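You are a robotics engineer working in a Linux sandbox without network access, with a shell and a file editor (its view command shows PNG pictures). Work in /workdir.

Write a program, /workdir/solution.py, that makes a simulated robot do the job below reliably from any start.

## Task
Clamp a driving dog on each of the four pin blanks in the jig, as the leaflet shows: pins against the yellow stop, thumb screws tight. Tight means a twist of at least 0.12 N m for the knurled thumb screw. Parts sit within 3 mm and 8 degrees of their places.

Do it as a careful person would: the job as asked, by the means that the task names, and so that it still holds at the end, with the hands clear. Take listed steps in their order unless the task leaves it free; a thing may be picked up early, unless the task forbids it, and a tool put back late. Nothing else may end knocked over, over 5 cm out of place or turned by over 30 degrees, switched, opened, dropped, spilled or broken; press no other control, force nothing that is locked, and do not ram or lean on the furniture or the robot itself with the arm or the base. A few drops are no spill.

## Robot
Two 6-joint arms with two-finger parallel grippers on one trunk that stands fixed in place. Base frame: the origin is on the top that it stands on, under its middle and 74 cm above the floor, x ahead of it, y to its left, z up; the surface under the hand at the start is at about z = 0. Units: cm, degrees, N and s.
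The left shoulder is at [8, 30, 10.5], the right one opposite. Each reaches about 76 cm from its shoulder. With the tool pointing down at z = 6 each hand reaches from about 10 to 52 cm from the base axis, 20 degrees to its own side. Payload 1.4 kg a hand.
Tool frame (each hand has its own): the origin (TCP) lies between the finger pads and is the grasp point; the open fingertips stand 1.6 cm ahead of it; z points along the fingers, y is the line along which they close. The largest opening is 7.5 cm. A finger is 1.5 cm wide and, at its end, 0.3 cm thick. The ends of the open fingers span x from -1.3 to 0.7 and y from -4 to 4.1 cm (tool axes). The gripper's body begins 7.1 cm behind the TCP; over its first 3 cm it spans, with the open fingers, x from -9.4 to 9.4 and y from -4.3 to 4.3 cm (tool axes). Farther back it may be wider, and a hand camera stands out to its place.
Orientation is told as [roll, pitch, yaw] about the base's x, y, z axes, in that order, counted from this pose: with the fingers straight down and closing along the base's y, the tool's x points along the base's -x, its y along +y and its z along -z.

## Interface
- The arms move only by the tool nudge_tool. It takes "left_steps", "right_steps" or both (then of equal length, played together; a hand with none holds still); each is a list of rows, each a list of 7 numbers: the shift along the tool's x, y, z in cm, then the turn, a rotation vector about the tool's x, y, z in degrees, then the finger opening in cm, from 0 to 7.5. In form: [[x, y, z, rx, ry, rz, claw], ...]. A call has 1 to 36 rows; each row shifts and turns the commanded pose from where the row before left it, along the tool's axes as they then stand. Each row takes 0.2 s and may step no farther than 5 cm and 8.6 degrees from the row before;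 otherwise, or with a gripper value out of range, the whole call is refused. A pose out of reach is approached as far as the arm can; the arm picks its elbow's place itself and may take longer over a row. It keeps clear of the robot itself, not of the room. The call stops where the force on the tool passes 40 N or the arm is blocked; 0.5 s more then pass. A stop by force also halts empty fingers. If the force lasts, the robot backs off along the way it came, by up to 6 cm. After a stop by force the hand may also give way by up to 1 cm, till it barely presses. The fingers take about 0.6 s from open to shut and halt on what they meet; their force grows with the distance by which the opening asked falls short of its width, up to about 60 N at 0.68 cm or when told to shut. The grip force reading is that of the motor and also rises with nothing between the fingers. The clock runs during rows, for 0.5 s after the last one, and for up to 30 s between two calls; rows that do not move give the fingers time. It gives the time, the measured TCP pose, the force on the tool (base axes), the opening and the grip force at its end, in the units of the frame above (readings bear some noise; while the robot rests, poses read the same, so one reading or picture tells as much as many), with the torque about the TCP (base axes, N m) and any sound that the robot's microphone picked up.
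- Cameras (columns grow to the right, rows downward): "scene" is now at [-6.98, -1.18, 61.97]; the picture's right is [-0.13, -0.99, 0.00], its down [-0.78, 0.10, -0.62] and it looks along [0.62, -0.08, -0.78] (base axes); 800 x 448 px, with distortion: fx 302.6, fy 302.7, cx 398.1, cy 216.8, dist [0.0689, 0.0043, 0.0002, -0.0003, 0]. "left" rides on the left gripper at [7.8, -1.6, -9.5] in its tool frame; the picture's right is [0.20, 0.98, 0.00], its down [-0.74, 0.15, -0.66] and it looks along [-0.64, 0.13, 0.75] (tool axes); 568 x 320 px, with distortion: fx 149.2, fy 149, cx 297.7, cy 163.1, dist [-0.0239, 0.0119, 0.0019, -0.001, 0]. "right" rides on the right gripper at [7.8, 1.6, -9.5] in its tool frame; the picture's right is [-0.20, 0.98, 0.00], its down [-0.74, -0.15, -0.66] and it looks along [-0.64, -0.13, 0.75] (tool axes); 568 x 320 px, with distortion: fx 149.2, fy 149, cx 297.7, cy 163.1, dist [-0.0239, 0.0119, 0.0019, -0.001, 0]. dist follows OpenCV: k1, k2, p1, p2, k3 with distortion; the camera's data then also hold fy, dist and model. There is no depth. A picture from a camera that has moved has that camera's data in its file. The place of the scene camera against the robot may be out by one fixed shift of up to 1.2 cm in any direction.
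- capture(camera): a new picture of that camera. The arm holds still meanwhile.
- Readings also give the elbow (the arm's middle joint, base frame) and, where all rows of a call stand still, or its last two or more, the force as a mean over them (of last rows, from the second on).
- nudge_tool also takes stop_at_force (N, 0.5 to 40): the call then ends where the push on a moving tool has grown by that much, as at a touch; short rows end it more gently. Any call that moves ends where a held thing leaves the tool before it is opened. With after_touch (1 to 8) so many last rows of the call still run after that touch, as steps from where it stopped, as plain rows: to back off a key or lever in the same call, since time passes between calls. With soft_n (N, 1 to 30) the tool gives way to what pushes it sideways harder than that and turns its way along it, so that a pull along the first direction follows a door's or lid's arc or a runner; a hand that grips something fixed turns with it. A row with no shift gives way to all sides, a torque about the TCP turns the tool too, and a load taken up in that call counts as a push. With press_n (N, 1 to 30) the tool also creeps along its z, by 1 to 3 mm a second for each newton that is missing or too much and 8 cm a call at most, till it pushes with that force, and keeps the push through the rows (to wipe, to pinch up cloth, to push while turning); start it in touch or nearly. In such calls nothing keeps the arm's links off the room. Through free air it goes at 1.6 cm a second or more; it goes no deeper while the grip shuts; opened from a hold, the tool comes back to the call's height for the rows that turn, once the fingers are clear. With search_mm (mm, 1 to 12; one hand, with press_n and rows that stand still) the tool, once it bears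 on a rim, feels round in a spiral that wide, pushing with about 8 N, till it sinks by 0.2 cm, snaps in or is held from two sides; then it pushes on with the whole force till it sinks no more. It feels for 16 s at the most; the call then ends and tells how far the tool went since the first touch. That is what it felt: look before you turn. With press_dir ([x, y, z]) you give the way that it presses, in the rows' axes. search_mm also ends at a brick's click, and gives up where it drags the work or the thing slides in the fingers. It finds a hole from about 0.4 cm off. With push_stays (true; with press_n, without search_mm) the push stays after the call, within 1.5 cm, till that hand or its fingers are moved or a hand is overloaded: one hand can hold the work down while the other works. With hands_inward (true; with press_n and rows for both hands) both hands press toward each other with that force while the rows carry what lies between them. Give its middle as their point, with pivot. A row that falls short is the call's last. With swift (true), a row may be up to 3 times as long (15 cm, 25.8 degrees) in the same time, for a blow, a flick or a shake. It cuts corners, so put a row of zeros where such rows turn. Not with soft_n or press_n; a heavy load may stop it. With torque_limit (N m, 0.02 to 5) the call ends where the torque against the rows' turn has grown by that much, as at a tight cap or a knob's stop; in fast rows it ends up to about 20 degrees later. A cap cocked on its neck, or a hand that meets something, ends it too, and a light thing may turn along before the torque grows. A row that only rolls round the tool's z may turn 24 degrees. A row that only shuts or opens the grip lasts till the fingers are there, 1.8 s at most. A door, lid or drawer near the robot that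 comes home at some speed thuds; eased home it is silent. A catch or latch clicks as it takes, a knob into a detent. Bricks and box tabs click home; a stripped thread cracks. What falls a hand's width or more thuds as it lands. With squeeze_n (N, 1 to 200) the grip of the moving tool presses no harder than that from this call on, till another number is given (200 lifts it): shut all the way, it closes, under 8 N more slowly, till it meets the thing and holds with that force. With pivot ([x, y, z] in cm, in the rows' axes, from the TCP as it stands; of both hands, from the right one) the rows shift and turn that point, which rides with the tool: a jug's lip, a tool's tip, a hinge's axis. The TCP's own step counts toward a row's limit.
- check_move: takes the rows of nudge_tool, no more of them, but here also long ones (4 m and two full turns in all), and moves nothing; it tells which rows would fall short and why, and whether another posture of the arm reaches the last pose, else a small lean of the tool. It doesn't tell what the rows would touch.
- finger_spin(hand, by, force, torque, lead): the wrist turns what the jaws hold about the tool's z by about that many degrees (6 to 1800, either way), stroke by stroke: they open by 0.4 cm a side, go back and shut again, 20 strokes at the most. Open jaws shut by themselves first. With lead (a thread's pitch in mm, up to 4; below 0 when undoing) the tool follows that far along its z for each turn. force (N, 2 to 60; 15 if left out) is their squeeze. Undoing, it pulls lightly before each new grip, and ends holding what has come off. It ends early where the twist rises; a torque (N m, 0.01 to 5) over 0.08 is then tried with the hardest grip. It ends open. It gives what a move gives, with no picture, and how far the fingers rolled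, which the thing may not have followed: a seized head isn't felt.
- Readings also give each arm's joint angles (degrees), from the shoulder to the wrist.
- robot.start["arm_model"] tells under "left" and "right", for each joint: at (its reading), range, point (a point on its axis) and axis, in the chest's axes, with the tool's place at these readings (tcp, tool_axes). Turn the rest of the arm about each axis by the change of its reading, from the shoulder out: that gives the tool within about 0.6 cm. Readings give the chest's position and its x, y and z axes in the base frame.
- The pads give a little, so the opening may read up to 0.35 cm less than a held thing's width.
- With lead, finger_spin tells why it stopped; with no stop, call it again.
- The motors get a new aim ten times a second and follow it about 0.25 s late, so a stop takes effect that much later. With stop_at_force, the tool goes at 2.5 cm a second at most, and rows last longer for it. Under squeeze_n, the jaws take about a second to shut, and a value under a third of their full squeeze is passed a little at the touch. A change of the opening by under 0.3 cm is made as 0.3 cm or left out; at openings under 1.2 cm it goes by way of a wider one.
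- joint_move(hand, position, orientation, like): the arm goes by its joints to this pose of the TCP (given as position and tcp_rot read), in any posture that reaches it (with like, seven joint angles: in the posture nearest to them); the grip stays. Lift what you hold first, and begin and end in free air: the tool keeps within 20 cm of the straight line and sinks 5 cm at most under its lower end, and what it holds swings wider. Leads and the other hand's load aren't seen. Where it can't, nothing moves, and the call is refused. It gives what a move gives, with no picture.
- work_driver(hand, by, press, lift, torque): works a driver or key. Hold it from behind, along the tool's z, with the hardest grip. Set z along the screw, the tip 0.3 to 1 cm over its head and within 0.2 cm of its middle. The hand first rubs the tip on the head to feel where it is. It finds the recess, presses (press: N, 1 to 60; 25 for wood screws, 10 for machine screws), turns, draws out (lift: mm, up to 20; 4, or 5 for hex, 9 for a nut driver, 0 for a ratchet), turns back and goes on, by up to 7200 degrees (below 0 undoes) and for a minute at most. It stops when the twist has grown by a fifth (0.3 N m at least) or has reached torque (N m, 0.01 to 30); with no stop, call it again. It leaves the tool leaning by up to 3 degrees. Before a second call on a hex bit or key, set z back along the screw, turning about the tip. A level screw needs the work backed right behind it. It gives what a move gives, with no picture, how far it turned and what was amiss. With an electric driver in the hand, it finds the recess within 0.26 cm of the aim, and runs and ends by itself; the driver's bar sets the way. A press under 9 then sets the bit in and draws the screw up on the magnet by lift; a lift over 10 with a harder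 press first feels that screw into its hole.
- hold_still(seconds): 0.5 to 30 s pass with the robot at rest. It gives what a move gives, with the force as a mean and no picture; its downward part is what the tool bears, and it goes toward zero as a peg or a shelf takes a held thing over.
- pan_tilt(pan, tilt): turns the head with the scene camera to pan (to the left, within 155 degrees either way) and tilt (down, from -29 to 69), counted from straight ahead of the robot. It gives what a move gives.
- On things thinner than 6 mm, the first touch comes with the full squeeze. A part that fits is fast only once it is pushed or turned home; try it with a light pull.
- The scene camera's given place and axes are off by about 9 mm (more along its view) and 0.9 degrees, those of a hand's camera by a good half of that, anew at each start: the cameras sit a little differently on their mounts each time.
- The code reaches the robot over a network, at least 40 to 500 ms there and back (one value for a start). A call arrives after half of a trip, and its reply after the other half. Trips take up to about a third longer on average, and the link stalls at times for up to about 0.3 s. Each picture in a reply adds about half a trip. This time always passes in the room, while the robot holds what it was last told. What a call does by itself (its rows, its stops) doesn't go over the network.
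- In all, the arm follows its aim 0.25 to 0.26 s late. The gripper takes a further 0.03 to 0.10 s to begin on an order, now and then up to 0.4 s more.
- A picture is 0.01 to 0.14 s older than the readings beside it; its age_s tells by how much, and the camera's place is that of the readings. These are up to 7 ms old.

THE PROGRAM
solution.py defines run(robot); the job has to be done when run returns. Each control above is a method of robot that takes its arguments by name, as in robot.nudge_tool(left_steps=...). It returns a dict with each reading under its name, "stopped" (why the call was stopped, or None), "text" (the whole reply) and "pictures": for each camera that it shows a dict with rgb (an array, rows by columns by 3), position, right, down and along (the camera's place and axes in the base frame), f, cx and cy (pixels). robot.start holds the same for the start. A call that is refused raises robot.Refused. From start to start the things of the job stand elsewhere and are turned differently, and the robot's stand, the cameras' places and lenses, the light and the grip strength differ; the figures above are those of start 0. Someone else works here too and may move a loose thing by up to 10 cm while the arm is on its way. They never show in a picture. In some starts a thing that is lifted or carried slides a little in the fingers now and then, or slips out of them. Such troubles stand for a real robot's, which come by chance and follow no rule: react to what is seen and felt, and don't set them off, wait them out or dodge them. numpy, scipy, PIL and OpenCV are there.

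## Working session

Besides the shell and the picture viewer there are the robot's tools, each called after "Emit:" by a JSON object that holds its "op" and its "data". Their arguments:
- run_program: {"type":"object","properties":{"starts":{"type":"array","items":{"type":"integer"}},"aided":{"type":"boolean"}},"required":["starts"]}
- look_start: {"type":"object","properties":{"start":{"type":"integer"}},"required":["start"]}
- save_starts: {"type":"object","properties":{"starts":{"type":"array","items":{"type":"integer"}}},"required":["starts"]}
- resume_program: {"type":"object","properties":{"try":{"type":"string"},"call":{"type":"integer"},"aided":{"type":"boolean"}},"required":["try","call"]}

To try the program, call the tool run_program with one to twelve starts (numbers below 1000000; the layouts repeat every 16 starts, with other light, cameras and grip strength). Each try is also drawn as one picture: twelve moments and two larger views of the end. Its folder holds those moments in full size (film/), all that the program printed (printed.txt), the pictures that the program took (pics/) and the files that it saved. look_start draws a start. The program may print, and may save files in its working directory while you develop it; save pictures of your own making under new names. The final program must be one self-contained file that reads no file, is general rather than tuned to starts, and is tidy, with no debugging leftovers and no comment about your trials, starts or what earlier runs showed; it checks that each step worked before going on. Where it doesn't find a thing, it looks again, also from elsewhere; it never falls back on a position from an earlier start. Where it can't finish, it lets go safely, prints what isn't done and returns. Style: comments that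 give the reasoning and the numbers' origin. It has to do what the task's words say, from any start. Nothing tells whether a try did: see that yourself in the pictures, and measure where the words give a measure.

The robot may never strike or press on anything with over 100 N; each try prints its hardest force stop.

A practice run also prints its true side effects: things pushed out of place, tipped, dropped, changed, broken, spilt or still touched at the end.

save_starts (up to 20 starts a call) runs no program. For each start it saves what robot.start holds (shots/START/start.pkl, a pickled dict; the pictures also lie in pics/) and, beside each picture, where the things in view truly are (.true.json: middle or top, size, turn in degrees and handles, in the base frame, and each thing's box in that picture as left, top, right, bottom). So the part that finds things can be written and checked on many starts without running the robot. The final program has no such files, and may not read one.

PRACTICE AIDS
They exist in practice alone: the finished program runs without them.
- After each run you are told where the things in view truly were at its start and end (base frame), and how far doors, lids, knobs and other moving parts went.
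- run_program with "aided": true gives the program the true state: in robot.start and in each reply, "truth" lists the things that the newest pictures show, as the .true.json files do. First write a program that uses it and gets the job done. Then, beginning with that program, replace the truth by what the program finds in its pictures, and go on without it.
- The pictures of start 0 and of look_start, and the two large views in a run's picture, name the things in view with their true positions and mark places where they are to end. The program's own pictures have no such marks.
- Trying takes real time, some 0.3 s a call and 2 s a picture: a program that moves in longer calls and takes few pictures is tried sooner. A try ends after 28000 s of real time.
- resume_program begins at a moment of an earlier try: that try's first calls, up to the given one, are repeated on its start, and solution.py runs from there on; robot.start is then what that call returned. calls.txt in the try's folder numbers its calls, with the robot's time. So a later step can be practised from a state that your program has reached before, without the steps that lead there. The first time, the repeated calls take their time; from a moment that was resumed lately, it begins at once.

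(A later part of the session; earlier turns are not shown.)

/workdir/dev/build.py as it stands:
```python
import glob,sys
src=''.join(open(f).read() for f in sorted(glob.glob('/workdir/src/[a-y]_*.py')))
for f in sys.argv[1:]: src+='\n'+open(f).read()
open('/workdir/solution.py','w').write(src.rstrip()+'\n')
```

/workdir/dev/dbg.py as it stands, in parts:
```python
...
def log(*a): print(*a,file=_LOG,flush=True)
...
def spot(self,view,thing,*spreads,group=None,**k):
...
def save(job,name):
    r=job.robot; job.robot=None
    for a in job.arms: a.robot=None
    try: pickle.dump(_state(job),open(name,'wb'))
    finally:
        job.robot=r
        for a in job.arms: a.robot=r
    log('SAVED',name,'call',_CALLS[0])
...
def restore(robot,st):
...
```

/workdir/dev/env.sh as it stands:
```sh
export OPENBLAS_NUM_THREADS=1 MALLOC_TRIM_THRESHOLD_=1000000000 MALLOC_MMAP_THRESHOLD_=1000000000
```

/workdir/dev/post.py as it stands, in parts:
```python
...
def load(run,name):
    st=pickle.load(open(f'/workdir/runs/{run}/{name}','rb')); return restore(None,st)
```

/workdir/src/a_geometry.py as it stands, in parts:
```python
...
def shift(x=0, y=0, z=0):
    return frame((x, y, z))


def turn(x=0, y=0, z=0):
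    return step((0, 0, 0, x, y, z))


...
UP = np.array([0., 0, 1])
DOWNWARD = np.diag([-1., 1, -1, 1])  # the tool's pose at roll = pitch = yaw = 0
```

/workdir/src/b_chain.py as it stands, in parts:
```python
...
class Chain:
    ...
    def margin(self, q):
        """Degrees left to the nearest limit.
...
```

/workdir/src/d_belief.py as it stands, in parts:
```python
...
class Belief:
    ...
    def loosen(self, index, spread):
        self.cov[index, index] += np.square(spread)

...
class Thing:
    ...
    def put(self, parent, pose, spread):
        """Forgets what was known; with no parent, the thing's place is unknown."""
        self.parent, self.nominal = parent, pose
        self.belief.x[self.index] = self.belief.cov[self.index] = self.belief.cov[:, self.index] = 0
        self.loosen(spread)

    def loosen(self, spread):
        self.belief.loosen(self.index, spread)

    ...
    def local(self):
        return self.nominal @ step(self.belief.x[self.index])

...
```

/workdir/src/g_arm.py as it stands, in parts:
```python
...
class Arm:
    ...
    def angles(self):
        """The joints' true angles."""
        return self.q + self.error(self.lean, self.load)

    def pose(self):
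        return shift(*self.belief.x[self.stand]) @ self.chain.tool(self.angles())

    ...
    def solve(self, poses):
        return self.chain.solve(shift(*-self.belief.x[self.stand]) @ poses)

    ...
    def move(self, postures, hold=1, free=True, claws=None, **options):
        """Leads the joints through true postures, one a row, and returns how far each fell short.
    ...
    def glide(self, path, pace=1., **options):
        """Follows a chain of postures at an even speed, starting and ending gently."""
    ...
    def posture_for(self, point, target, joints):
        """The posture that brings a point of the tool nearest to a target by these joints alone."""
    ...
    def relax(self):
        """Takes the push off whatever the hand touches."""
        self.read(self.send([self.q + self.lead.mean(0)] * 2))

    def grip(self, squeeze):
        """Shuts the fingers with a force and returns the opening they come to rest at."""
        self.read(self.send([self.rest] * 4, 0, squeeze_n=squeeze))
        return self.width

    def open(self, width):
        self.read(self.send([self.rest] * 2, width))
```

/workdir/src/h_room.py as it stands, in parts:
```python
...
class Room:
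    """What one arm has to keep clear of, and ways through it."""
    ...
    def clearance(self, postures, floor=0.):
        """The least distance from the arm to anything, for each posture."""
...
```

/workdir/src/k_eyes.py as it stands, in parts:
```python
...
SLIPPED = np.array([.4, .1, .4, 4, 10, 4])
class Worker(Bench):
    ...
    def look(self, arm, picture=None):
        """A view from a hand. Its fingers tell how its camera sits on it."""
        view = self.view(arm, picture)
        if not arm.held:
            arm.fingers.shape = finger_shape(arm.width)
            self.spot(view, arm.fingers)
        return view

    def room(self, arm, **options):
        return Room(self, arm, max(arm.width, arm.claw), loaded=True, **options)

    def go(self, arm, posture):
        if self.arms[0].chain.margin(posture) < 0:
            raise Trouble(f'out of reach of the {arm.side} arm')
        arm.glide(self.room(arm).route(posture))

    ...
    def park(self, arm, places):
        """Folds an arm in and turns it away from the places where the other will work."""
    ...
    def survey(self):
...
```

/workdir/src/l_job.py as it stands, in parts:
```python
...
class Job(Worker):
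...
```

```bash
cd /workdir && . dev/env.sh && grep -E "PLAN|SAVED" runs/014_start4/log.txt; grep -vE "fingers" runs/014_start4/log.txt | cut -c1-150 | tail -32; ls runs/014_start4/*.jpg | tail -1;  python - <<'E'
import cv2,numpy as np
a=[cv2.imread(f'/workdir/runs/014_start4/v0{i}.jpg')[300:800,600:1130] for i in (55,57,58)]
cv2.imwrite('/tmp/a.jpg',np.hstack(a),[1,88])
E
```

```text
PLAN pin 3 -> 10.5 left w=1.2 hold [-0.55  0.    0.78] z [ 0.12  0.04 -0.99]
PLAN pin 2 -> 3.5 left w=1.2 hold [-0.45  0.    0.75] z [ 0.25  0.08 -0.97]
PLAN pin 1 -> -3.5 left w=1.2 hold [-0.45  0.    0.75] z [ 0.24  0.08 -0.97]
PLAN pin 0 -> -10.5 right w=1.2 hold [-0.35  0.24  0.66] z [ 0.26  0.42 -0.87]
SAVED pins.pkl call 283
PLAN screw 0 -> -10.5 right w=2.18 hold [-0.15  0.18  0.98] z [ 0.1  -0.08 -0.99]
SAVED above.pkl call 298
SAVED entered.pkl call 305
      move right n=5 short [-0.01  0.19 -0.21  0.31  0.03  0.02] q [-43.3 -10.1 134.1  49.8  90.   -4.5] lead [-0.34 -0.99 -0.99 -1.08 -0.64 -0.81  0.
   trim left 0.061
   grip 2.07
      move right n=6 short [ 0.   -0.   -0.13  0.14  0.   -0.  ] q [-43.3 -12.6 126.8  59.6  89.9  -4.3] lead [-0.34 -0.99 -1.06 -1.08 -0.64 -0.81  0.
      move right n=8 short [-0.07 -0.07  0.02  0.11  0.66  0.23] q [ 5.3  8.1 89.  76.4 89.1 -6. ] lead [-0.34 -0.99 -1.05 -1.08 -0.39 -0.7   0.26  0.
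-- view 53 right call 295 [ 35.63 -26.46  15.31]
   jig q=0.81 n=606 s=4.3 moved [-0.11  0.02 -0.1  -0.03  0.2   0.09] z 0.04
   screw q=0.69 n=26 s=1.2 moved [ 0.02 -0.03  0.03 -0.08 -0.05  0.  ] in jig [ -0.17 -10.35  14.42] [-0.28 -0.64 57.3 ]
      move right n=2 short [ 0.    0.12 -0.01 -0.07  0.07  0.07] q [ 5.3  8.2 93.4 72.1 89.7 -5.8] lead [-0.34 -0.99 -1.05 -1.12 -0.39 -0.7   0.26  0.
-- view 54 right call 297 [ 35.77 -26.63  13.39]
   jig q=0.80 n=643 s=2.4 moved [-0.02 -0.01 -0.02 -0.02  0.02  0.02] z 0.04
   screw q=0.65 n=25 s=0.1 moved [ 0.   -0.01  0.    0.06  0.07  0.  ] in jig [ -0.03 -10.5   12.42] [ 0.   -0.06 57.3 ]
-- view 55 right call 298 [ 35.78 -26.62  13.4 ]
   dog q=0.76 n=55 s=0.6 moved [-0.01 -0.02 -0.01 -0.22 -0.16  0.11] in jig [ -0.02 -10.51   5.63] [57.3   0.08  0.08]
SAVED above.pkl call 298
      move right n=3 short [ 0.   -0.72  0.54 -0.16  0.03 -0.01] q [ 5.3  7.8 98.6 66.4 89.7 -5.8] lead [-0.34 -1.24 -1.05 -1.2  -0.39 -0.7   0.26  0.
-- view 56 right call 300 [ 35.97 -26.6   11.26]
   jig q=0.83 n=717 s=11.5 moved [ 0.04  0.02  0.03  0.02 -0.07 -0.  ] z 0.04
   screw q=0.61 n=25 s=0.1 moved [ 0.   -0.01  0.    0.    0.01  0.  ] in jig [  0.17 -10.5   10.26] [-0.74 -0.08 57.3 ]
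      move right n=1 short [-0.    0.   -0.   -0.21 -0.05  0.  ] q [ 5.3  7.8 98.7 67.  89.7 -5.8] lead [-0.34 -1.24 -1.05 -1.2  -0.48 -0.7   0.26  0.
      move right n=1 short [-0.   -0.   -0.   -0.04 -0.04 -0.  ] q [ 5.3  7.8 98.7 66.8 89.7 -5.8] lead [-0.34 -1.24 -1.05 -1.22 -0.56 -0.7   0.26  0.
   trim left 0.018
-- view 57 right call 303 [ 35.77 -26.61  11.23]
   jig q=0.79 n=717 s=13.8 moved [-0.01  0.02  0.01  0.02  0.    0.01] z 0.04
   screw q=0.52 n=25 s=0.0 moved [ 0.   -0.   -0.   -0.02  0.    0.  ] in jig [ -0.01 -10.49  10.25] [-0.35 -0.07 57.3 ]
   trim left 0.013
      move right n=4 short [-0.   -0.03  0.    0.    0.    0.  ] q [ 5.3  9.9 98.6 66.7 89.6 -5.8] lead [-0.34 -1.24 -1.05 -1.22 -0.56 -0.7   0.26  0.
   ENTER depth 0.59
-- view 58 right call 305 [ 35.84 -26.61  10.22]
   jig q=0.81 n=747 s=6.4 moved [-0.    0.01 -0.   -0.   -0.    0.01] z 0.04
   screw q=0.58 n=23 s=0.0 moved [ 0.   -0.    0.   -0.01 -0.02 -0.  ] in jig [  0.04 -10.5    9.24] [ 1.56  0.09 57.28]
SAVED entered.pkl call 305
runs/014_start4/v058.jpg
```

View /tmp/a.jpg

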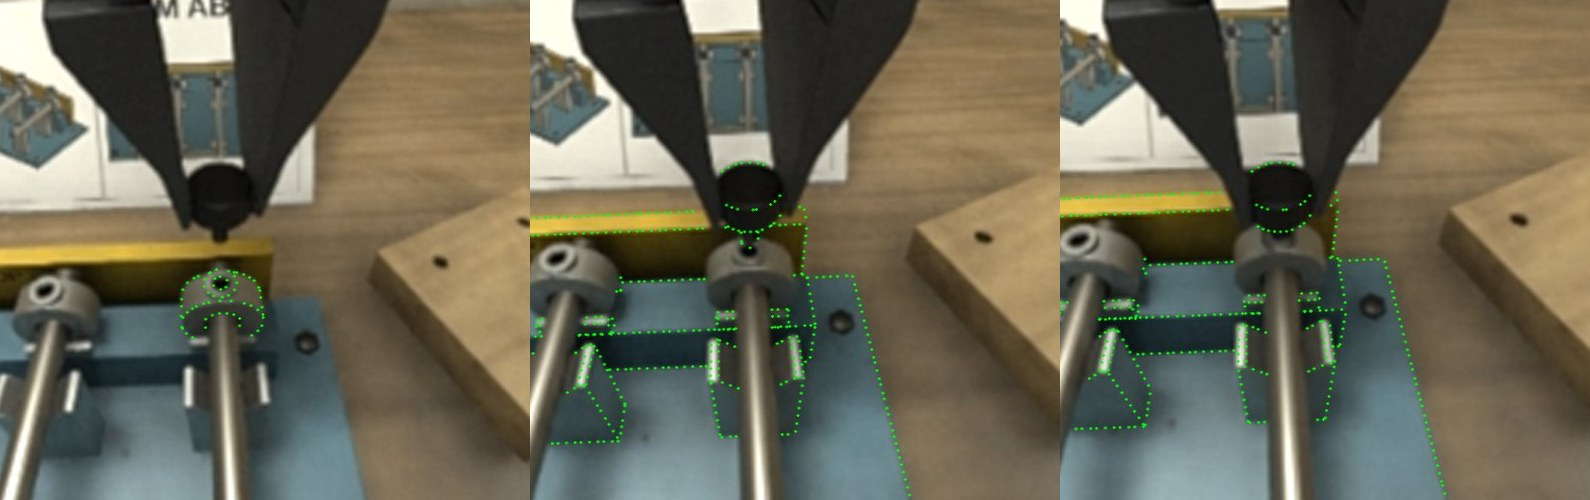

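```bash
cd /workdir && . dev/env.sh && cd dev && cat > x4.py <<'E'
def tru(job,arm):
    v=job.look(arm); r=job.robot.last
    T=[t for t in r.get('truth',[]) if 'screw' in t['name'] and t['centre'][2]>6]
    log('TRUTH',[(t['centre'],t['yaw'],t['tilt'],t['foot_top_z']) for t in T],{k:v for k,v in (T[0] if T else {}).items() if k not in('name','centre','size','yaw','tilt','foot_top_z','box')})
    return v
@guarded
def run(robot):
    job=restore(robot,pickle.load(open('/workdir/runs/014_start4/entered.pkl','rb')))
    arm=job.arms[1]; screw=arm.held; st=-10.5
    tru(job,arm)
    for k in range(2):
        z=arm.pose()[2,3]
        goal=arm.posture_for(np.zeros(3),arm.pose()[:3,3]-.3*UP,[1])
        arm.move(np.linspace(arm.angles(),goal,3)[1:],hold=2,free=False); log('sank',z-arm.pose()[2,3])
        job.spot(tru(job,arm),screw,SLIPPED/4)
    arm.relax(); arm.open(3.8); arm.held=None
    screw.put(job.jig,shift(0,st,9.3),(.03,.03,.3,1,1,0))
    v=tru(job,arm); job.spot(v,job.jig); job.spot(v,screw)
    hold=DOWNWARD@shift(.1,0,-1.1)
    yaws=np.arange(-64,65,8)
    def path(z): return arm.solve(np.array([job.jig.pose()@shift(0,st,z)@turn(z=-y)@hold for y in yaws]))
    P=path(screw.local()[2,3]); log(P[[0,-1]],Room(job,arm,3.8,[screw]).clearance(P))
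    for k in range(9):
        P=path(screw.local()[2,3])
        arm.move(P[7::-1] if k==0 else P[-2::-1])
        v=tru(job,arm); job.spot(v,job.jig); screw.loosen((0,0,.05,0,0,0)); job.spot(v,screw)
        arm.grip(15)
        arm.move(P[1:],free=False); log('moment',robot.last['right_moment'],robot.last['right_ft_force'],arm.width)
        arm.open(3.8)
        v=tru(job,arm); job.spot(v,job.jig); screw.loosen((0,0,.05,0,0,0)); job.spot(v,screw)
    save(job,'end.pkl')
E
cd ..; python dev/build.py dev/dbg.py dev/x4.py
```

```text
(no output)
```

Emit:
{"op": "resume_program", "data": {"try": "014_start4", "call": 197, "aided": true}}

```text
start 4: the program ran to its end; ended at 394 s after 7 calls; force stops 0; side effects: none; picture: runs/015_start4/film.png
truly, at the start (base frame, cm): tailed driving dog middle [33.3, -41.8, 3.7], turned -67.0 degrees; plain pin blank middle [31.5, 31.6, 2.6], turned -73.0 degrees; tailed driving dog middle [35.8, -47.7, 3.7], turned -67.0 degrees; plain pin blank middle [32.8, 27.6, 2.6], turned -73.0 degrees; tailed driving dog middle [39.2, -39.4, 3.7], turned -67.0 degrees; plain pin blank middle [34.0, 23.6, 2.6], turned -73.0 degrees; tailed driving dog middle [41.7, -45.3, 3.7], turned -67.0 degrees; plain pin blank middle [35.2, 19.6, 2.6], turned -73.0 degrees; knurled thumb screw middle [19.1, -38.8, 1.8], turned -80.0 degrees; knurled thumb screw middle [20.0, -43.9, 1.8], turned -80.0 degrees; knurled thumb screw middle [24.2, -37.9, 1.8], turned -80.0 degrees; knurled thumb screw middle [25.1, -43.0, 1.8], turned -80.0 degrees; pin rest middle [33.4, 25.6, 1.4], turned -73.0 degrees; screw block middle [22.1, -40.9, 0.9], turned -80.0 degrees; dog block middle [37.5, -43.5, 1.4], turned -67.0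 degrees; brown crate middle [67.0, 35.5, 5.2], turned -87.0 degrees
truly, at the end (base frame, cm): tailed driving dog middle [35.4, -27.5, 4.3], turned -90.0 degrees; plain pin blank middle [30.0, -6.5, 5.6], turned -90.0 degrees; tailed driving dog middle [35.4, -6.5, 4.3], turned 89.0 degrees; plain pin blank middle [30.0, -13.5, 5.6], turned -90.0 degrees; tailed driving dog middle [35.4, -20.5, 4.3], turned -90.0 degrees; plain pin blank middle [34.0, 23.6, 2.6], turned -73.0 degrees; tailed driving dog middle [35.4, -13.5, 4.3], turned 90.0 degrees; plain pin blank middle [35.2, 19.6, 2.6], turned -73.0 degrees; knurled thumb screw middle [20.0, -43.9, 1.8], turned -80.0 degrees; knurled thumb screw middle [24.2, -37.9, 1.8], turned -80.0 degrees; knurled thumb screw middle [25.1, -43.0, 1.8], turned -80.0 degrees; leaflet middle [56.3, -13.4, 13.3], turned -91.0 degrees; screw block middle [22.1, -40.9, 0.9], turned -80.0 degrees; dog block middle [37.5, -43.5, 1.4], turned -68.0 degrees; pin rest middle [33.4, 25.6, 1.4], turned -73.0 degrees
 File "solution.py", line 990, in relax
    self.read(self.send([self.q + self.lead.mean(0)] * 2))
              ~~~~~~~~~^^^^^^^^^^^^^^^^^^^^^^^^^^^^^^^^^^
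  File "solution.py", line 1566, in g
    r=f(self,*a,**k)
  File "solution.py", line 891, in send
    raise Trouble(f"the {self.side} arm stopped: {reply['stopped'] or 'out of reach'}")
<run_path>.Trouble: the right arm stopped: out of reach

calls 312 views 3 real 5 cpu 2
```

```bash
cd /workdir && tail -2 runs/014_start4/calls.txt
```

```text
304 591.0 s nudge_tool
305 591.3 s capture
```

Emit:
{"op": "resume_program", "data": {"try": "014_start4", "call": 305, "aided": true}}

```text
start 4: the program ran to its end; ended at 738 s after 62 calls; force stops 0; side effects: none; picture: runs/016_start4/film.png
truly, at the start (base frame, cm): tailed driving dog middle [33.3, -41.8, 3.7], turned -67.0 degrees; plain pin blank middle [31.5, 31.6, 2.6], turned -73.0 degrees; tailed driving dog middle [35.8, -47.7, 3.7], turned -67.0 degrees; plain pin blank middle [32.8, 27.6, 2.6], turned -73.0 degrees; tailed driving dog middle [39.2, -39.4, 3.7], turned -67.0 degrees; plain pin blank middle [34.0, 23.6, 2.6], turned -73.0 degrees; tailed driving dog middle [41.7, -45.3, 3.7], turned -67.0 degrees; plain pin blank middle [35.2, 19.6, 2.6], turned -73.0 degrees; knurled thumb screw middle [19.1, -38.8, 1.8], turned -80.0 degrees; knurled thumb screw middle [20.0, -43.9, 1.8], turned -80.0 degrees; knurled thumb screw middle [24.2, -37.9, 1.8], turned -80.0 degrees; knurled thumb screw middle [25.1, -43.0, 1.8], turned -80.0 degrees; pin rest middle [33.4, 25.6, 1.4], turned -73.0 degrees; screw block middle [22.1, -40.9, 0.9], turned -80.0 degrees; dog block middle [37.5, -43.5, 1.4], turned -67.0 degrees; brown crate middle [67.0, 35.5, 5.2], turned -87.0 degrees
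truly, at the end (base frame, cm): tailed driving dog middle [35.4, -27.5, 4.3], turned -92.0 degrees; plain pin blank middle [30.0, -6.5, 5.6], turned -90.0 degrees; tailed driving dog middle [35.4, -6.5, 4.3], turned 89.0 degrees; plain pin blank middle [30.0, -13.5, 5.6], turned -90.0 degrees; tailed driving dog middle [35.4, -20.5, 4.3], turned -90.0 degrees; plain pin blank middle [30.0, -20.5, 5.6], turned -90.0 degrees; tailed driving dog middle [35.4, -13.5, 4.3], turned 90.0 degrees; plain pin blank middle [30.0, -27.5, 5.6], turned -90.0 degrees; knurled thumb screw middle [19.1, -38.8, 1.8], turned -80.0 degrees; knurled thumb screw middle [35.4, -27.5, 7.9], turned -90.0 degrees; knurled thumb screw middle [24.2, -37.9, 1.8], turned -80.0 degrees; knurled thumb screw middle [25.1, -43.0, 1.8], turned -80.0 degrees; dog block middle [37.5, -43.5, 1.4], turned -68.0 degrees; screw block middle [22.1, -40.9, 0.9], turned -80.0 degrees; leaflet middle [56.3, -13.4, 13.3], turned -91.0 degrees; pin rest middle [33.3, 25.5, 1.4], turned -73.0 degrees
calls 367 views 22 real 90 cpu 8
```

```bash
cd /workdir && grep -vE "fingers|^-- view|jig q" runs/016_start4/log.txt | sed 's/lead.*//' | cut -c1-150 | head -90
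```

```text
TRUTH [([35.3, -27.6, 8.5], -30.0, 1, [7.1, 10.0])] {}
      move right n=2 short [-0.    0.18 -0.    0.   -0.   -0.  ] q [ 5.4 10.3 98.7 66.7 89.7 -5.8] 
sank 0.21381364995264818
TRUTH [([35.4, -27.5, 8.2], -30.0, 0, [6.8, 9.6])] {}
   screw q=0.66 n=35 s=0.2 moved [ 0.01  0.   -0.   -0.07  0.01 -0.  ] in jig [  0.03 -10.48   9.02] [ 1.91  0.19 57.27]
      move right n=2 short [-0.    0.25 -0.   -0.   -0.   -0.  ] q [ 5.4 10.7 98.7 66.7 89.7 -5.7] 
sank 0.20510979001192453
TRUTH [([35.4, -27.5, 8.2], -30.0, 0, [6.8, 9.6])] {}
   screw q=0.65 n=35 s=1.3 moved [ 0.05 -0.01  0.1  -0.09 -0.33  0.  ] in jig [  0.01 -10.44   8.91] [ 2.12 -0.   57.26]
TRUTH [([35.4, -27.5, 8.2], -30.0, 0, [6.8, 9.6])] {}
   screw q=0.74 n=36 s=1.4 moved [ 0.    0.02 -0.27 -0.03 -0.05  0.  ] in jig [  0.   -10.48   9.03] [-0.05  0.03 57.3 ]
[[ 13.    12.43  96.32  71.59  89.93 -52.42]
 [ -0.66  10.98  98.08  71.29  90.02  61.92]] [1.64 1.64 1.64 1.65 1.65 1.65 1.65 1.66 1.66 1.66 1.65 1.65 1.65 1.65 1.64 1.64 1.64]
      move right n=8 short [ 0.06 -0.38  0.11  0.59  0.14 -0.44] q [ 11.5  12.2  97.1  71.8  90.2 -53.1] 
TRUTH [([35.4, -27.5, 8.2], -30.0, 0, [6.8, 9.6])] {}
   screw q=0.65 n=36 s=0.0 moved [ 0.    0.    0.   -0.08 -0.01  0.  ] in jig [  0.   -10.48   9.03] [-0.06  0.11 57.3 ]
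   grip 2.11
      move right n=16 short [ 0.06 -0.27 -0.09  0.32 -0.26  0.89] q [-2.3 10.6 99.1 71.8 90.7 59.9] 
moment [0.04, -0.05, 0.06] [3.4, 0.0, -0.6] 2.11
TRUTH [([35.4, -27.5, 8.2], -156.0, 0, [6.8, 9.6])] {}
   screw q=0.65 n=36 s=0.1 moved [ 0.   -0.   -0.01  0.15 -0.04  0.  ] in jig [  0.01 -10.48   9.02] [-0.11 -0.04 57.3 ]
      move right n=16 short [ 0.11  0.23 -0.15 -0.01  0.2  -0.08] q [ 11.5  11.6  97.4  72.3  90.2 -53.3] 
TRUTH [([35.4, -27.5, 8.2], -156.0, 0, [6.8, 9.6])] {}
   screw q=0.61 n=35 s=0.0 moved [ 0.    0.    0.   -0.07  0.08  0.  ] in jig [  0.01 -10.48   9.02] [-0.03  0.02 57.3 ]
   grip 2.11
      move right n=16 short [-0.04 -0.05  0.04  0.19  0.08  0.47] q [-2.2 10.5 99.  71.9 90.4 60.4] 
moment [0.07, -0.09, 0.1] [2.4, 0.3, 0.5] 2.11
TRUTH [([35.4, -27.5, 8.2], 77.0, 0, [6.8, 9.6])] {}
   screw q=0.67 n=35 s=0.0 moved [-0.   -0.    0.    0.05 -0.03 -0.  ] in jig [  0.   -10.48   9.02] [-0.07 -0.04 57.3 ]
      move right n=16 short [ 0.03 -0.06  0.24 -0.16  0.02 -0.27] q [ 11.6  12.   97.   72.5  90.4 -53.1] 
TRUTH [([35.4, -27.5, 8.2], 77.0, 0, [6.8, 9.6])] {}
   screw q=0.67 n=35 s=0.3 moved [ 0.   -0.   -0.03 -0.    0.02 -0.  ] in jig [  0.   -10.49   8.99] [-0.06 -0.04 57.3 ]
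   grip 2.11
      move right n=16 short [-0.12  0.13 -0.12  0.22 -0.17  0.72] q [-2.1 10.3 99.1 71.8 90.7 60.2] 
moment [0.01, -0.04, 0.09] [-0.7, 0.3, 0.0] 2.11
TRUTH [([35.4, -27.5, 8.1], -50.0, 0, [6.7, 9.5])] {}
   screw q=0.58 n=35 s=0.1 moved [-0.   -0.    0.01 -0.   -0.02 -0.  ] in jig [  0.   -10.49   9.  ] [-0.09 -0.04 57.3 ]
      move right n=16 short [-0.03 -0.16 -0.02  0.07  0.02  0.07] q [ 11.7  12.1  97.3  72.2  90.4 -53.4] 
TRUTH [([35.4, -27.5, 8.1], -50.0, 0, [6.7, 9.5])] {}
   screw q=0.67 n=35 s=0.1 moved [ 0.   -0.   -0.02 -0.01 -0.06 -0.  ] in jig [  0.   -10.49   8.98] [-0.15 -0.03 57.3 ]
   grip 2.11
      move right n=16 short [-0.07 -0.19 -0.05  0.28 -0.19  0.71] q [-2.1 10.7 99.1 71.7 90.7 60.2] 
moment [0.04, -0.07, 0.08] [3.5, -0.4, 0.3] 2.11
TRUTH [([35.4, -27.5, 8.1], -176.0, 0, [6.7, 9.5])] {}
   screw q=0.62 n=35 s=0.1 moved [-0.   -0.    0.    0.02 -0.01 -0.01] in jig [ -0.   -10.49   8.99] [-0.16 -0.05 57.3 ]
      move right n=16 short [-0.1   0.11 -0.02  0.05 -0.01 -0.27] q [ 11.7  11.9  97.3  72.2  90.5 -53.1] 
TRUTH [([35.4, -27.5, 8.1], -176.0, 0, [6.7, 9.5])] {}
   screw q=0.62 n=35 s=0.4 moved [-0.   -0.   -0.04  0.01  0.03 -0.  ] in jig [ -0.   -10.49   8.94] [-0.13 -0.06 57.3 ]
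   grip 2.11
      move right n=16 short [-0.04  0.1  -0.12  0.29 -0.15  0.71] q [-2.2 10.4 99.2 71.7 90.7 60.1] 
moment [0.03, -0.04, 0.1] [1.9, 0.2, 0.4] 2.11
TRUTH [([35.4, -27.5, 8.0], 57.0, 0, [6.6, 9.4])] {}
   screw q=0.59 n=35 s=0.0 moved [-0.   -0.   -0.01  0.02 -0.02 -0.  ] in jig [ -0.   -10.49   8.94] [-0.16 -0.08 57.3 ]
      move right n=16 short [ 0.01 -0.07  0.06 -0.07  0.01  0.16] q [ 11.7  12.1  97.3  72.2  90.5 -53.5] 
TRUTH [([35.4, -27.5, 8.0], 57.0, 0, [6.6, 9.4])] {}
   screw q=0.69 n=35 s=0.2 moved [-0.   -0.   -0.03 -0.    0.03 -0.  ] in jig [ -0.   -10.5    8.91] [-0.13 -0.08 57.3 ]
   grip 2.11
      move right n=16 short [ 0.08 -0.06 -0.11  0.28  0.13  0.97] q [-2.3 10.6 99.2 71.6 90.4 59.9] 
moment [0.04, -0.07, 0.1] [4.1, 1.0, 1.4] 2.11
TRUTH [([35.4, -27.5, 8.0], -70.0, 0, [6.6, 9.4])] {}
   screw q=0.70 n=35 s=0.2 moved [-0.    0.   -0.03  0.04 -0.   -0.  ] in jig [ -0.   -10.5    8.89] [-0.14 -0.13 57.3 ]
      move right n=16 short [ 0.01 -0.1   0.12 -0.03  0.   -0.13] q [ 11.6  12.1  97.3  72.1  90.5 -53.3] 
TRUTH [([35.4, -27.5, 8.0], -70.0, 0, [6.6, 9.4])] {}
   screw q=0.67 n=35 s=0.1 moved [-0.   -0.   -0.02  0.    0.02 -0.  ] in jig [ -0.   -10.5    8.86] [-0.12 -0.14 57.3 ]
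   grip 2.11
      move right n=16 short [-0.16 -0.08 -0.07  0.11 -0.25  0.79] q [-2.  10.6 99.3 71.6 90.8 60.1] 
moment [0.01, -0.04, 0.06] [3.0, 0.8, 0.7] 2.11
TRUTH [([35.4, -27.5, 8.0], 163.0, 0, [6.6, 9.4])] {}
   screw q=0.56 n=35 s=0.1 moved [-0.   -0.   -0.01  0.02 -0.01 -0.  ] in jig [ -0.   -10.5    8.85] [-0.13 -0.15 57.3 ]
      move right n=16 short [ 0.19  0.17 -0.12  0.08  0.07  0.19] q [ 11.5  11.9  97.7  71.9  90.4 -53.5] 
TRUTH [([35.4, -27.5, 8.0], 163.0, 0, [6.6, 9.4])] {}
   screw q=0.61 n=35 s=0.3 moved [-0.   -0.   -0.03 -0.03  0.04 -0.  ] in jig [ -0.   -10.5    8.82] [-0.09 -0.13 57.3 ]
   grip 2.11
      move right n=16 short [-0.09 -0.04 -0.04  0.06 -0.06  0.72] q [-2.  10.6 99.3 71.6 90.6 60.2] 
moment [0.06, -0.04, 0.08] [2.7, 0.3, 0.3] 2.11
TRUTH [([35.4, -27.5, 7.9], 37.0, 0, [6.5, 9.3])] {}
   screw q=0.65 n=35 s=0.0 moved [-0.   -0.   -0.01  0.03 -0.01 -0.  ] in jig [ -0.   -10.5    8.82] [-0.1  -0.16 57.3 ]
      move right n=16 short [-0.03 -0.22  0.02  0.05  0.12 -0.03] q [ 11.7  12.3  97.6  71.8  90.4 -53.4] 
TRUTH [([35.4, -27.5, 7.9], 37.0, 0, [6.5, 9.3])] {}
   screw q=0.58 n=35 s=0.2 moved [-0.   -0.   -0.03 -0.01 -0.01 -0.  ] in jig [ -0.   -10.5    8.79] [-0.11 -0.16 57.3 ]
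   grip 2.11
      move right n=16 short [ 0.01 -0.05 -0.21  0.37 -0.24  0.68] q [-2.2 10.7 99.6 71.2 90.8 60.3] 
moment [0.04, -0.05, 0.1] [4.5, -0.2, 0.3] 2.11
TRUTH [([35.4, -27.5, 7.9], -90.0, 0, [6.5, 9.3])] {}
   screw q=0.66 n=35 s=0.0 moved [-0.   -0.    0.01  0.03 -0.   -0.  ] in jig [ -0.  -10.5   8.8] [-0.12 -0.19 57.3 ]
SAVED end.pkl call 367
```

```bash
cd /workdir && . dev/env.sh && cd dev && cat > x4.py <<'E'
def tru(job,arm):
    v=job.look(arm); r=job.robot.last
    T=[t for t in r.get('truth',[]) if 'screw' in t['name'] and t['centre'][2]>6]
    D=[t for t in r.get('truth',[]) if 'driving' in t['name'] and t['centre'][1]<-25]
    log('TRUTH',[(t['centre'],t['yaw'],t['tilt'],t['foot_top_z']) for t in T+D])
    return v
@guarded
def run(robot):
    job=restore(robot,pickle.load(open('/workdir/runs/016_start4/end.pkl','rb')))
    arm=job.arms[1]; st=-10.5; screw=[s for s in job.parts['screw'] if s.parent is job.jig][0]
    hold=DOWNWARD@shift(.1,0,-1.1)
    yaws=np.arange(-64,65,8)
    def path(z): return arm.solve(np.array([job.jig.pose()@shift(0,st,z)@turn(z=-y)@hold for y in yaws]))
    for k in range(12):
        P=path(screw.local()[2,3])
        arm.move(P[-2::-1])
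        arm.grip(10)
        arm.move(P[1:],free=False); log('moment',robot.last['right_moment'],robot.last['right_ft_force'],arm.width,robot.last['right_gripper_force'])
        arm.open(3.8)
        v=tru(job,arm); job.spot(v,job.jig); screw.loosen((0,0,.05,0,0,0)); job.spot(v,screw)
        save(job,f'e{k}.pkl')
E
cd ..; python dev/build.py dev/dbg.py dev/x4.py
```

```text
(no output)
```

Emit:
{"op": "resume_program", "data": {"try": "016_start4", "call": 367, "aided": true}}

```text
start 4: the program ran to its end; ended at 912 s after 60 calls; force stops 0; side effects: none; picture: runs/017_start4/film.png
truly, at the start (base frame, cm): tailed driving dog middle [33.3, -41.8, 3.7], turned -67.0 degrees; plain pin blank middle [31.5, 31.6, 2.6], turned -73.0 degrees; tailed driving dog middle [35.8, -47.7, 3.7], turned -67.0 degrees; plain pin blank middle [32.8, 27.6, 2.6], turned -73.0 degrees; tailed driving dog middle [39.2, -39.4, 3.7], turned -67.0 degrees; plain pin blank middle [34.0, 23.6, 2.6], turned -73.0 degrees; tailed driving dog middle [41.7, -45.3, 3.7], turned -67.0 degrees; plain pin blank middle [35.2, 19.6, 2.6], turned -73.0 degrees; knurled thumb screw middle [19.1, -38.8, 1.8], turned -80.0 degrees; knurled thumb screw middle [20.0, -43.9, 1.8], turned -80.0 degrees; knurled thumb screw middle [24.2, -37.9, 1.8], turned -80.0 degrees; knurled thumb screw middle [25.1, -43.0, 1.8], turned -80.0 degrees; pin rest middle [33.4, 25.6, 1.4], turned -73.0 degrees; screw block middle [22.1, -40.9, 0.9], turned -80.0 degrees; dog block middle [37.5, -43.5, 1.4], turned -67.0 degrees; brown crate middle [67.0, 35.5, 5.2], turned -87.0 degrees
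truly, at the end (base frame, cm): tailed driving dog middle [35.4, -27.5, 4.3], turned -92.0 degrees; plain pin blank middle [30.0, -6.5, 5.6], turned -90.0 degrees; tailed driving dog middle [35.4, -6.5, 4.3], turned 89.0 degrees; plain pin blank middle [30.0, -13.5, 5.6], turned -90.0 degrees; tailed driving dog middle [35.4, -20.5, 4.3], turned -90.0 degrees; plain pin blank middle [30.0, -20.5, 5.6], turned -90.0 degrees; tailed driving dog middle [35.4, -13.5, 4.3], turned 90.0 degrees; plain pin blank middle [30.0, -27.5, 5.6], turned -90.0 degrees; knurled thumb screw middle [19.1, -38.8, 1.8], turned -80.0 degrees; knurled thumb screw middle [35.4, -27.5, 7.6], turned -27.0 degrees; knurled thumb screw middle [24.2, -37.9, 1.8], turned -80.0 degrees; knurled thumb screw middle [25.1, -43.0, 1.8], turned -80.0 degrees; dog block middle [37.5, -43.5, 1.4], turned -68.0 degrees; screw block middle [22.1, -40.9, 0.9], turned -80.0 degrees; leaflet middle [56.3, -13.4, 13.3], turned -91.0 degrees
calls 427 views 12 real 96 cpu 5
```

```bash
cd /workdir && grep -vE "fingers|^-- view|jig q|grip" runs/017_start4/log.txt | sed 's/lead.*//; s/moved \[[^]]*\]//' | cut -c1-150 | grep -v "q \[ 1[0-9]"
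```

```text
      move right n=16 short [ 0.01 -0.18  0.07 -0.    0.29  0.84] q [-2.2 10.8 99.3 71.6 90.3 60.2] 
moment [0.03, -0.06, 0.07] [3.0, -0.4, 0.1] 2.11 11.4
TRUTH [([35.4, -27.5, 7.9], 143.0, 0, [6.5, 9.3]), ([35.4, -27.5, 4.3], -92.0, 0, [1.0, 7.5])]
   screw q=0.63 n=35 s=0.4  in jig [ -0.01 -10.5    8.77] [-0.11 -0.18 57.3 ]
SAVED e0.pkl call 372
      move right n=16 short [ 0.05  0.2  -0.38  0.48  0.18  0.68] q [-2.2 10.5 99.8 71.  90.4 60.4] 
moment [0.08, -0.1, 0.12] [0.4, -0.5, -0.4] 2.11 12.4
TRUTH [([35.4, -27.5, 7.8], 16.0, 0, [6.4, 9.2]), ([35.4, -27.5, 4.3], -92.0, 0, [1.0, 7.5])]
   screw q=0.67 n=35 s=0.3  in jig [ -0.01 -10.5    8.73] [-0.12 -0.2  57.3 ]
SAVED e1.pkl call 377
      move right n=16 short [0.01 0.03 0.02 0.13 0.15 0.64] q [-2.2 10.7 99.5 71.3 90.5 60.4] 
moment [0.05, -0.1, 0.07] [2.3, 0.4, 0.6] 2.11 11.0
TRUTH [([35.4, -27.5, 7.8], -111.0, 0, [6.4, 9.2]), ([35.4, -27.5, 4.3], -92.0, 0, [1.0, 7.5])]
   screw q=0.60 n=35 s=0.2  in jig [ -0.01 -10.5    8.71] [-0.13 -0.23 57.3 ]
SAVED e2.pkl call 382
      move right n=16 short [ 0.05 -0.14  0.11 -0.05  0.07  0.76] q [-2.3 10.9 99.4 71.4 90.5 60.3] 
moment [0.05, -0.04, 0.14] [2.4, 0.3, 0.0] 2.11 11.1
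TRUTH [([35.4, -27.5, 7.8], 122.0, 0, [6.4, 9.2]), ([35.4, -27.5, 4.3], -92.0, 0, [1.0, 7.5])]
   screw q=0.71 n=35 s=0.5  in jig [ -0.01 -10.5    8.67] [-0.14 -0.24 57.3 ]
SAVED e3.pkl call 387
      move right n=16 short [-0.03  0.05 -0.25  0.26  0.01  0.77] q [-2.2 10.7 99.9 71.  90.6 60.2] 
moment [0.02, -0.03, 0.1] [3.6, -0.8, 0.3] 2.11 7.2
TRUTH [([35.4, -27.5, 7.7], -4.0, 0, [6.3, 9.1]), ([35.4, -27.5, 4.3], -92.0, 0, [1.0, 7.5])]
   screw q=0.82 n=35 s=0.2  in jig [ -0.01 -10.5    8.64] [-0.14 -0.27 57.3 ]
SAVED e4.pkl call 392
      move right n=16 short [-0.02  0.    0.    0.22 -0.04  0.79] q [-2.2 10.8 99.7 71.  90.6 60.3] 
moment [0.05, -0.08, 0.09] [1.1, 0.0, 1.1] 2.11 10.9
TRUTH [([35.4, -27.5, 7.7], -131.0, 0, [6.3, 9.1]), ([35.4, -27.5, 4.3], -92.0, 0, [1.0, 7.5])]
   screw q=0.65 n=35 s=0.2  in jig [ -0.01 -10.5    8.61] [-0.15 -0.27 57.3 ]
SAVED e5.pkl call 397
      move right n=16 short [-0.    0.05  0.02  0.13  0.13  0.88] q [-2.2 10.7 99.7 71.  90.5 60.2] 
moment [0.06, -0.08, 0.06] [2.2, 0.4, 1.4] 2.11 11.4
TRUTH [([35.4, -27.5, 7.7], 103.0, 0, [6.3, 9.1]), ([35.4, -27.5, 4.3], -92.0, 0, [1.0, 7.5])]
   screw q=0.71 n=35 s=0.2  in jig [ -0.01 -10.5    8.59] [-0.15 -0.28 57.3 ]
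SAVED e6.pkl call 402
      move right n=16 short [-0.14 -0.06  0.02  0.13  0.06  1.48] q [-2.  10.8 99.7 71.  90.5 59.6] 
moment [0.03, -0.08, 0.19] [3.7, 0.1, 0.2] 2.11 12.0
TRUTH [([35.4, -27.5, 7.6], -21.0, 0, [6.2, 9.0]), ([35.4, -27.5, 4.3], -92.0, 0, [1.0, 7.5])]
   screw q=0.71 n=35 s=0.2  in jig [ -0.01 -10.5    8.56] [-0.17 -0.27 57.3 ]
SAVED e7.pkl call 407
      move right n=16 short [-0.06 -0.02  0.13  0.22 -0.41  1.62] q [-2.1 10.8 99.7 70.9 91.  59.5] 
moment [0.02, -0.06, 0.2] [2.2, 0.3, -0.1] 2.11 10.8
TRUTH [([35.4, -27.5, 7.6], -25.0, 0, [6.2, 9.0]), ([35.4, -27.5, 4.3], -92.0, 0, [1.0, 7.5])]
   screw q=0.81 n=35 s=0.1  in jig [ -0.01 -10.5    8.54] [-0.17 -0.27 57.3 ]
SAVED e8.pkl call 412
      move right n=16 short [-0.1   0.04 -0.    0.34 -0.37  1.44] q [-2.1 10.8 99.9 70.7 91.  59.6] 
moment [0.04, -0.07, 0.22] [1.1, -0.5, -0.5] 2.11 10.9
TRUTH [([35.4, -27.5, 7.6], -26.0, 0, [6.2, 9.0]), ([35.4, -27.5, 4.3], -92.0, 0, [1.0, 7.5])]
   screw q=0.86 n=35 s=0.0  in jig [ -0.01 -10.5    8.53] [-0.18 -0.28 57.3 ]
SAVED e9.pkl call 417
      move right n=16 short [ 0.01  0.24 -0.19  0.57 -0.28  1.32] q [ -2.2  10.6 100.1  70.5  90.9  59.8] 
moment [0.02, -0.08, 0.22] [1.7, 0.1, 0.4] 2.11 10.9
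TRUTH [([35.4, -27.5, 7.6], -26.0, 0, [6.2, 9.0]), ([35.4, -27.5, 4.3], -92.0, 0, [1.0, 7.5])]
   screw q=0.74 n=35 s=0.1  in jig [ -0.01 -10.5    8.51] [-0.18 -0.29 57.3 ]
SAVED e10.pkl call 422
      move right n=16 short [-0.07 -0.1   0.17  0.15 -0.39  1.29] q [-2.1 10.9 99.7 70.9 91.  59.9] 
moment [0.05, -0.07, 0.24] [3.8, -0.3, 0.6] 2.11 11.4
TRUTH [([35.4, -27.5, 7.6], -27.0, 0, [6.2, 9.0]), ([35.4, -27.5, 4.3], -92.0, 0, [1.0, 7.5])]
   screw q=0.83 n=35 s=0.0  in jig [ -0.01 -10.5    8.51] [-0.2  -0.31 57.3 ]
SAVED e11.pkl call 427
```

```bash
cd /workdir && . dev/env.sh && cd dev && cat > x4.py <<'E'
def tru(job,arm):
    v=job.look(arm); r=job.robot.last
    T=[t for t in r.get('truth',[]) if 'screw' in t['name'] and t['centre'][2]>6]
    D=[t for t in r.get('truth',[]) if 'driving' in t['name'] and t['centre'][1]<-25]
    log('TRUTH',[(t['centre'],t['yaw'],t['tilt']) for t in T+D])
    return v
@guarded
def run(robot):
    job=restore(robot,pickle.load(open('/workdir/runs/017_start4/e11.pkl','rb')))
    arm=job.arms[1]; st=-10.5; screw=[s for s in job.parts['screw'] if s.parent is job.jig][0]
    hold=DOWNWARD@shift(.1,0,-1.1)
    yaws=np.arange(-32,33,8)
    def path(z): return arm.solve(np.array([job.jig.pose()@shift(0,st,z)@turn(z=-y)@hold for y in yaws]))
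    P=path(8.5); arm.glide(P[::-1])
    for f in (0,10,15,20,20,25,30,40,60,60):
        if f: arm.grip(f)
        arm.move(P[1:],free=False); L=robot.last
        log('F',f,'moment',L['right_moment'],L['right_ft_force'],arm.width,L['right_gripper_force'],'cmd-q',arm.rest-arm.q)
        arm.open(3.8)
        v=tru(job,arm); job.spot(v,job.jig)
        arm.move(P[-2::-1])
E
cd ..; python dev/build.py dev/dbg.py dev/x4.py
```

```text
(no output)
```

Emit:
{"op": "resume_program", "data": {"try": "017_start4", "call": 427, "aided": true}}

```text
start 4: the program ran to its end; ended at 1023 s after 50 calls; force stops 0; side effects: none; picture: runs/018_start4/film.png
truly, at the start (base frame, cm): tailed driving dog middle [33.3, -41.8, 3.7], turned -67.0 degrees; plain pin blank middle [31.5, 31.6, 2.6], turned -73.0 degrees; tailed driving dog middle [35.8, -47.7, 3.7], turned -67.0 degrees; plain pin blank middle [32.8, 27.6, 2.6], turned -73.0 degrees; tailed driving dog middle [39.2, -39.4, 3.7], turned -67.0 degrees; plain pin blank middle [34.0, 23.6, 2.6], turned -73.0 degrees; tailed driving dog middle [41.7, -45.3, 3.7], turned -67.0 degrees; plain pin blank middle [35.2, 19.6, 2.6], turned -73.0 degrees; knurled thumb screw middle [19.1, -38.8, 1.8], turned -80.0 degrees; knurled thumb screw middle [20.0, -43.9, 1.8], turned -80.0 degrees; knurled thumb screw middle [24.2, -37.9, 1.8], turned -80.0 degrees; knurled thumb screw middle [25.1, -43.0, 1.8], turned -80.0 degrees; pin rest middle [33.4, 25.6, 1.4], turned -73.0 degrees; screw block middle [22.1, -40.9, 0.9], turned -80.0 degrees; dog block middle [37.5, -43.5, 1.4], turned -67.0 degrees; brown crate middle [67.0, 35.5, 5.2], turned -87.0 degrees
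truly, at the end (base frame, cm): tailed driving dog middle [35.4, -27.5, 4.3], turned -92.0 degrees; plain pin blank middle [30.0, -6.5, 5.6], turned -90.0 degrees; tailed driving dog middle [35.4, -6.5, 4.3], turned 89.0 degrees; plain pin blank middle [30.0, -13.5, 5.6], turned -90.0 degrees; tailed driving dog middle [35.4, -20.5, 4.3], turned -90.0 degrees; plain pin blank middle [30.0, -20.5, 5.6], turned -90.0 degrees; tailed driving dog middle [35.4, -13.5, 4.3], turned 90.0 degrees; plain pin blank middle [30.0, -27.5, 5.6], turned -90.0 degrees; knurled thumb screw middle [35.4, -27.5, 7.6], turned -32.0 degrees; knurled thumb screw middle [24.2, -37.9, 1.8], turned -80.0 degrees; dog block middle [37.5, -43.5, 1.4], turned -68.0 degrees; screw block middle [22.1, -40.9, 0.9], turned -80.0 degrees; leaflet middle [56.3, -13.4, 13.3], turned -91.0 degrees; pin rest middle [33.3, 25.5, 1.4], turned -73.0 degrees
calls 477 views 10 real 61 cpu 3
```

```bash
cd /workdir && grep -vE "fingers|^-- view|jig q|grip" runs/018_start4/log.txt | sed 's/lead.*//; s/moved \[[^]]*\]//' | cut -c1-170 | grep -v "q \[ *\(9\|1[0-9]\)"
```

```text
      move right n=15 short [-0.05 -0.28  0.11  0.07 -0.13 -0.02] q [  8.5  15.7  94.   72.   90.6 -24.5] 
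      move right n=8 short [ 0.03  0.15 -0.07 -0.05 -0.12  0.5 ] q [ 0.6 14.5 95.3 71.9 90.7 31.4] 
F 0 moment [-0.06, 0.03, 0.04] [2.0, 0.5, 0.0] 3.78 0.1 cmd-q [-0.07 -0.52  0.24 -0.35  0.16  0.52]
TRUTH [([35.4, -27.5, 7.6], -27.0, 0), ([35.4, -27.5, 4.3], -92.0, 0)]
      move right n=8 short [ 0.11 -0.13  0.19 -0.24  0.1   0.01] q [  8.4  15.5  94.   72.3  90.4 -24.5] 
      move right n=8 short [-0.1   0.17 -0.14  0.35 -0.23  1.23] q [ 0.7 14.4 95.3 71.5 90.8 30.7] 
F 10 moment [0.06, -0.07, 0.15] [4.8, 0.2, 1.7] 2.11 9.6 cmd-q [-0.19 -0.55  0.23 -0.02  0.07  1.25]
TRUTH [([35.4, -27.5, 7.6], -29.0, 0), ([35.4, -27.5, 4.3], -92.0, 0)]
      move right n=8 short [-0.09 -0.03  0.05 -0.02 -0.09 -0.23] q [  8.6  15.4  94.1  72.1  90.6 -24.3] 
      move right n=8 short [-0.16  0.25 -0.17  0.61 -0.29  2.05] q [ 0.8 14.3 95.4 71.3 90.8 29.8] 
F 15 moment [0.03, -0.08, 0.31] [1.7, 0.4, 0.1] 2.11 15.9 cmd-q [-0.27 -0.48  0.21  0.24 -0.01  2.03]
TRUTH [([35.4, -27.5, 7.6], -32.0, 0), ([35.4, -27.5, 4.3], -92.0, 0)]
      move right n=8 short [ 0.14  0.08 -0.07  0.06 -0.01  0.17] q [  8.3  15.3  94.3  72.1  90.5 -24.7] 
      move right n=8 short [-0.11  0.27 -0.14  0.54 -0.1   1.97] q [ 0.7 14.2 95.4 71.4 90.6 29.9] 
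F 20 moment [0.01, -0.03, 0.28] [2.2, -1.0, 1.3] 2.11 17.2 cmd-q [-0.19 -0.43  0.22  0.18  0.18  1.97]
TRUTH [([35.4, -27.5, 7.6], -32.0, 0), ([35.4, -27.5, 4.3], -92.0, 0)]
      move right n=8 short [-0.09 -0.05 -0.08  0.    0.   -0.13] q [  8.5  15.3  94.2  72.1  90.5 -24.4] 
      move right n=8 short [-0.15  0.01  0.01  0.49 -0.2   1.76] q [ 0.7 14.5 95.2 71.4 90.7 30.1] 
F 20 moment [0.03, -0.1, 0.28] [3.4, 0.1, -0.1] 2.11 17.5 cmd-q [-0.24 -0.71  0.35  0.13  0.08  1.74]
TRUTH [([35.4, -27.5, 7.6], -32.0, 0), ([35.4, -27.5, 4.3], -92.0, 0)]
      move right n=8 short [-0.    0.    0.05  0.02  0.01 -0.05] q [  8.4  15.3  94.1  72.1  90.4 -24.5] 
      move right n=8 short [-0.27  0.21 -0.08  0.52 -0.22  2.39] q [ 0.9 14.3 95.3 71.4 90.7 29.4] 
F 25 moment [0.05, -0.06, 0.35] [2.1, 0.3, 0.9] 2.07 21.9 cmd-q [-0.36 -0.51  0.28  0.17  0.06  2.36]
TRUTH [([35.4, -27.5, 7.6], -32.0, 0), ([35.4, -27.5, 4.3], -92.0, 0)]
      move right n=8 short [-0.07 -0.02  0.05 -0.05 -0.08  0.07] q [  8.5  15.3  94.1  72.2  90.5 -24.6] 
      move right n=8 short [-0.27  0.24 -0.1   0.77 -0.19  2.89] q [ 0.8 14.2 95.3 71.2 90.7 29. ] 
F 30 moment [0.08, -0.01, 0.49] [1.8, 0.4, 0.1] 2.07 28.2 cmd-q [-0.37 -0.48  0.27  0.4   0.08  2.88]
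TRUTH [([35.4, -27.5, 7.6], -32.0, 0), ([35.4, -27.5, 4.3], -92.0, 0)]
      move right n=8 short [ 0.21 -0.01  0.11 -0.06  0.13 -0.15] q [  8.2  15.3  94.1  72.2  90.3 -24.4] 
      move right n=8 short [-0.26  0.36 -0.12  1.21 -0.45  3.39] q [ 0.8 14.1 95.4 70.7 90.9 28.5] 
F 40 moment [0.02, -0.05, 0.55] [-0.2, -0.9, -0.1] 2.07 34.2 cmd-q [-0.33 -0.37  0.29  0.83 -0.16  3.34]
TRUTH [([35.4, -27.5, 7.6], -32.0, 0), ([35.4, -27.5, 4.3], -92.0, 0)]
      move right n=8 short [ 0.12 -0.01 -0.04  0.13 -0.08  0.28] q [  8.3  15.3  94.2  72.   90.5 -24.8] 
      move right n=8 short [-0.34  0.18  0.03  1.35 -0.33  5.32] q [ 0.9 14.3 95.2 70.6 90.8 26.6] 
F 60 moment [0.04, -0.05, 0.86] [2.2, -0.6, 0.1] 2.03 58.8 cmd-q [-0.39 -0.55  0.42  1.   -0.05  5.33]
TRUTH [([35.4, -27.5, 7.6], -32.0, 0), ([35.4, -27.5, 4.3], -92.0, 0)]
      move right n=8 short [ 0.04  0.02 -0.1  -0.06 -0.03 -0.  ] q [  8.3  15.3  94.3  72.2  90.4 -24.6] 
      move right n=8 short [-0.37  0.12  0.1   1.48 -0.47  5.07] q [ 0.9 14.4 95.2 70.4 90.9 26.8] 
F 60 moment [0.07, -0.02, 0.84] [4.8, -1.2, 0.3] 2.03 58.9 cmd-q [-0.41 -0.61  0.46  1.12 -0.2   5.08]
TRUTH [([35.4, -27.5, 7.6], -32.0, 0), ([35.4, -27.5, 4.3], -92.0, 0)]
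      move right n=8 short [-0.18 -0.02  0.08  0.07  0.03 -0.31] q [  8.6  15.3  94.1  72.1  90.4 -24.2] 
```

```bash
cd /workdir && . dev/env.sh && cd dev && cat > x5.py <<'E'
@guarded
def run(robot):
    job=Job(robot); job._start=robot.start
    job.survey(); rng=np.random.default_rng(2)
    def see(arm):
        arm.belief.loosen(arm.offset,.25)
        v=job.look(arm); job.spot(v,job.jig)
    for arm in job.arms[::-1]:
        job.park(job.arms[arm is job.arms[0]],[job.jig.pose()[:3,3]])
        arm.open(3)
        for k in range(11):
            for _ in range(500):
                pose=job.jig.pose()@shift(rng.uniform(-12,2),rng.uniform(-12,12),rng.uniform(12,17))@turn(z=rng.uniform(-180,180))@DOWNWARD@turn(rng.normal(0,15),rng.normal(0,20))
                q=arm.solve(pose)
                if arm.chain.margin(q)>10 and job.room(arm).clearance(q[None])[0]>3.5: break
            job.go(arm,q); see(arm)
            for n in range(3):
                arm.move([arm.angles()+rng.choice([-1,0,1],6)*rng.choice([.4,1.],6)*(.6,.6,.8,1.2,1.5,1.5)]); see(arm)
E
cd ..; python dev/build.py dev/dbg.py dev/x5.py
```

```text
(no output)
```

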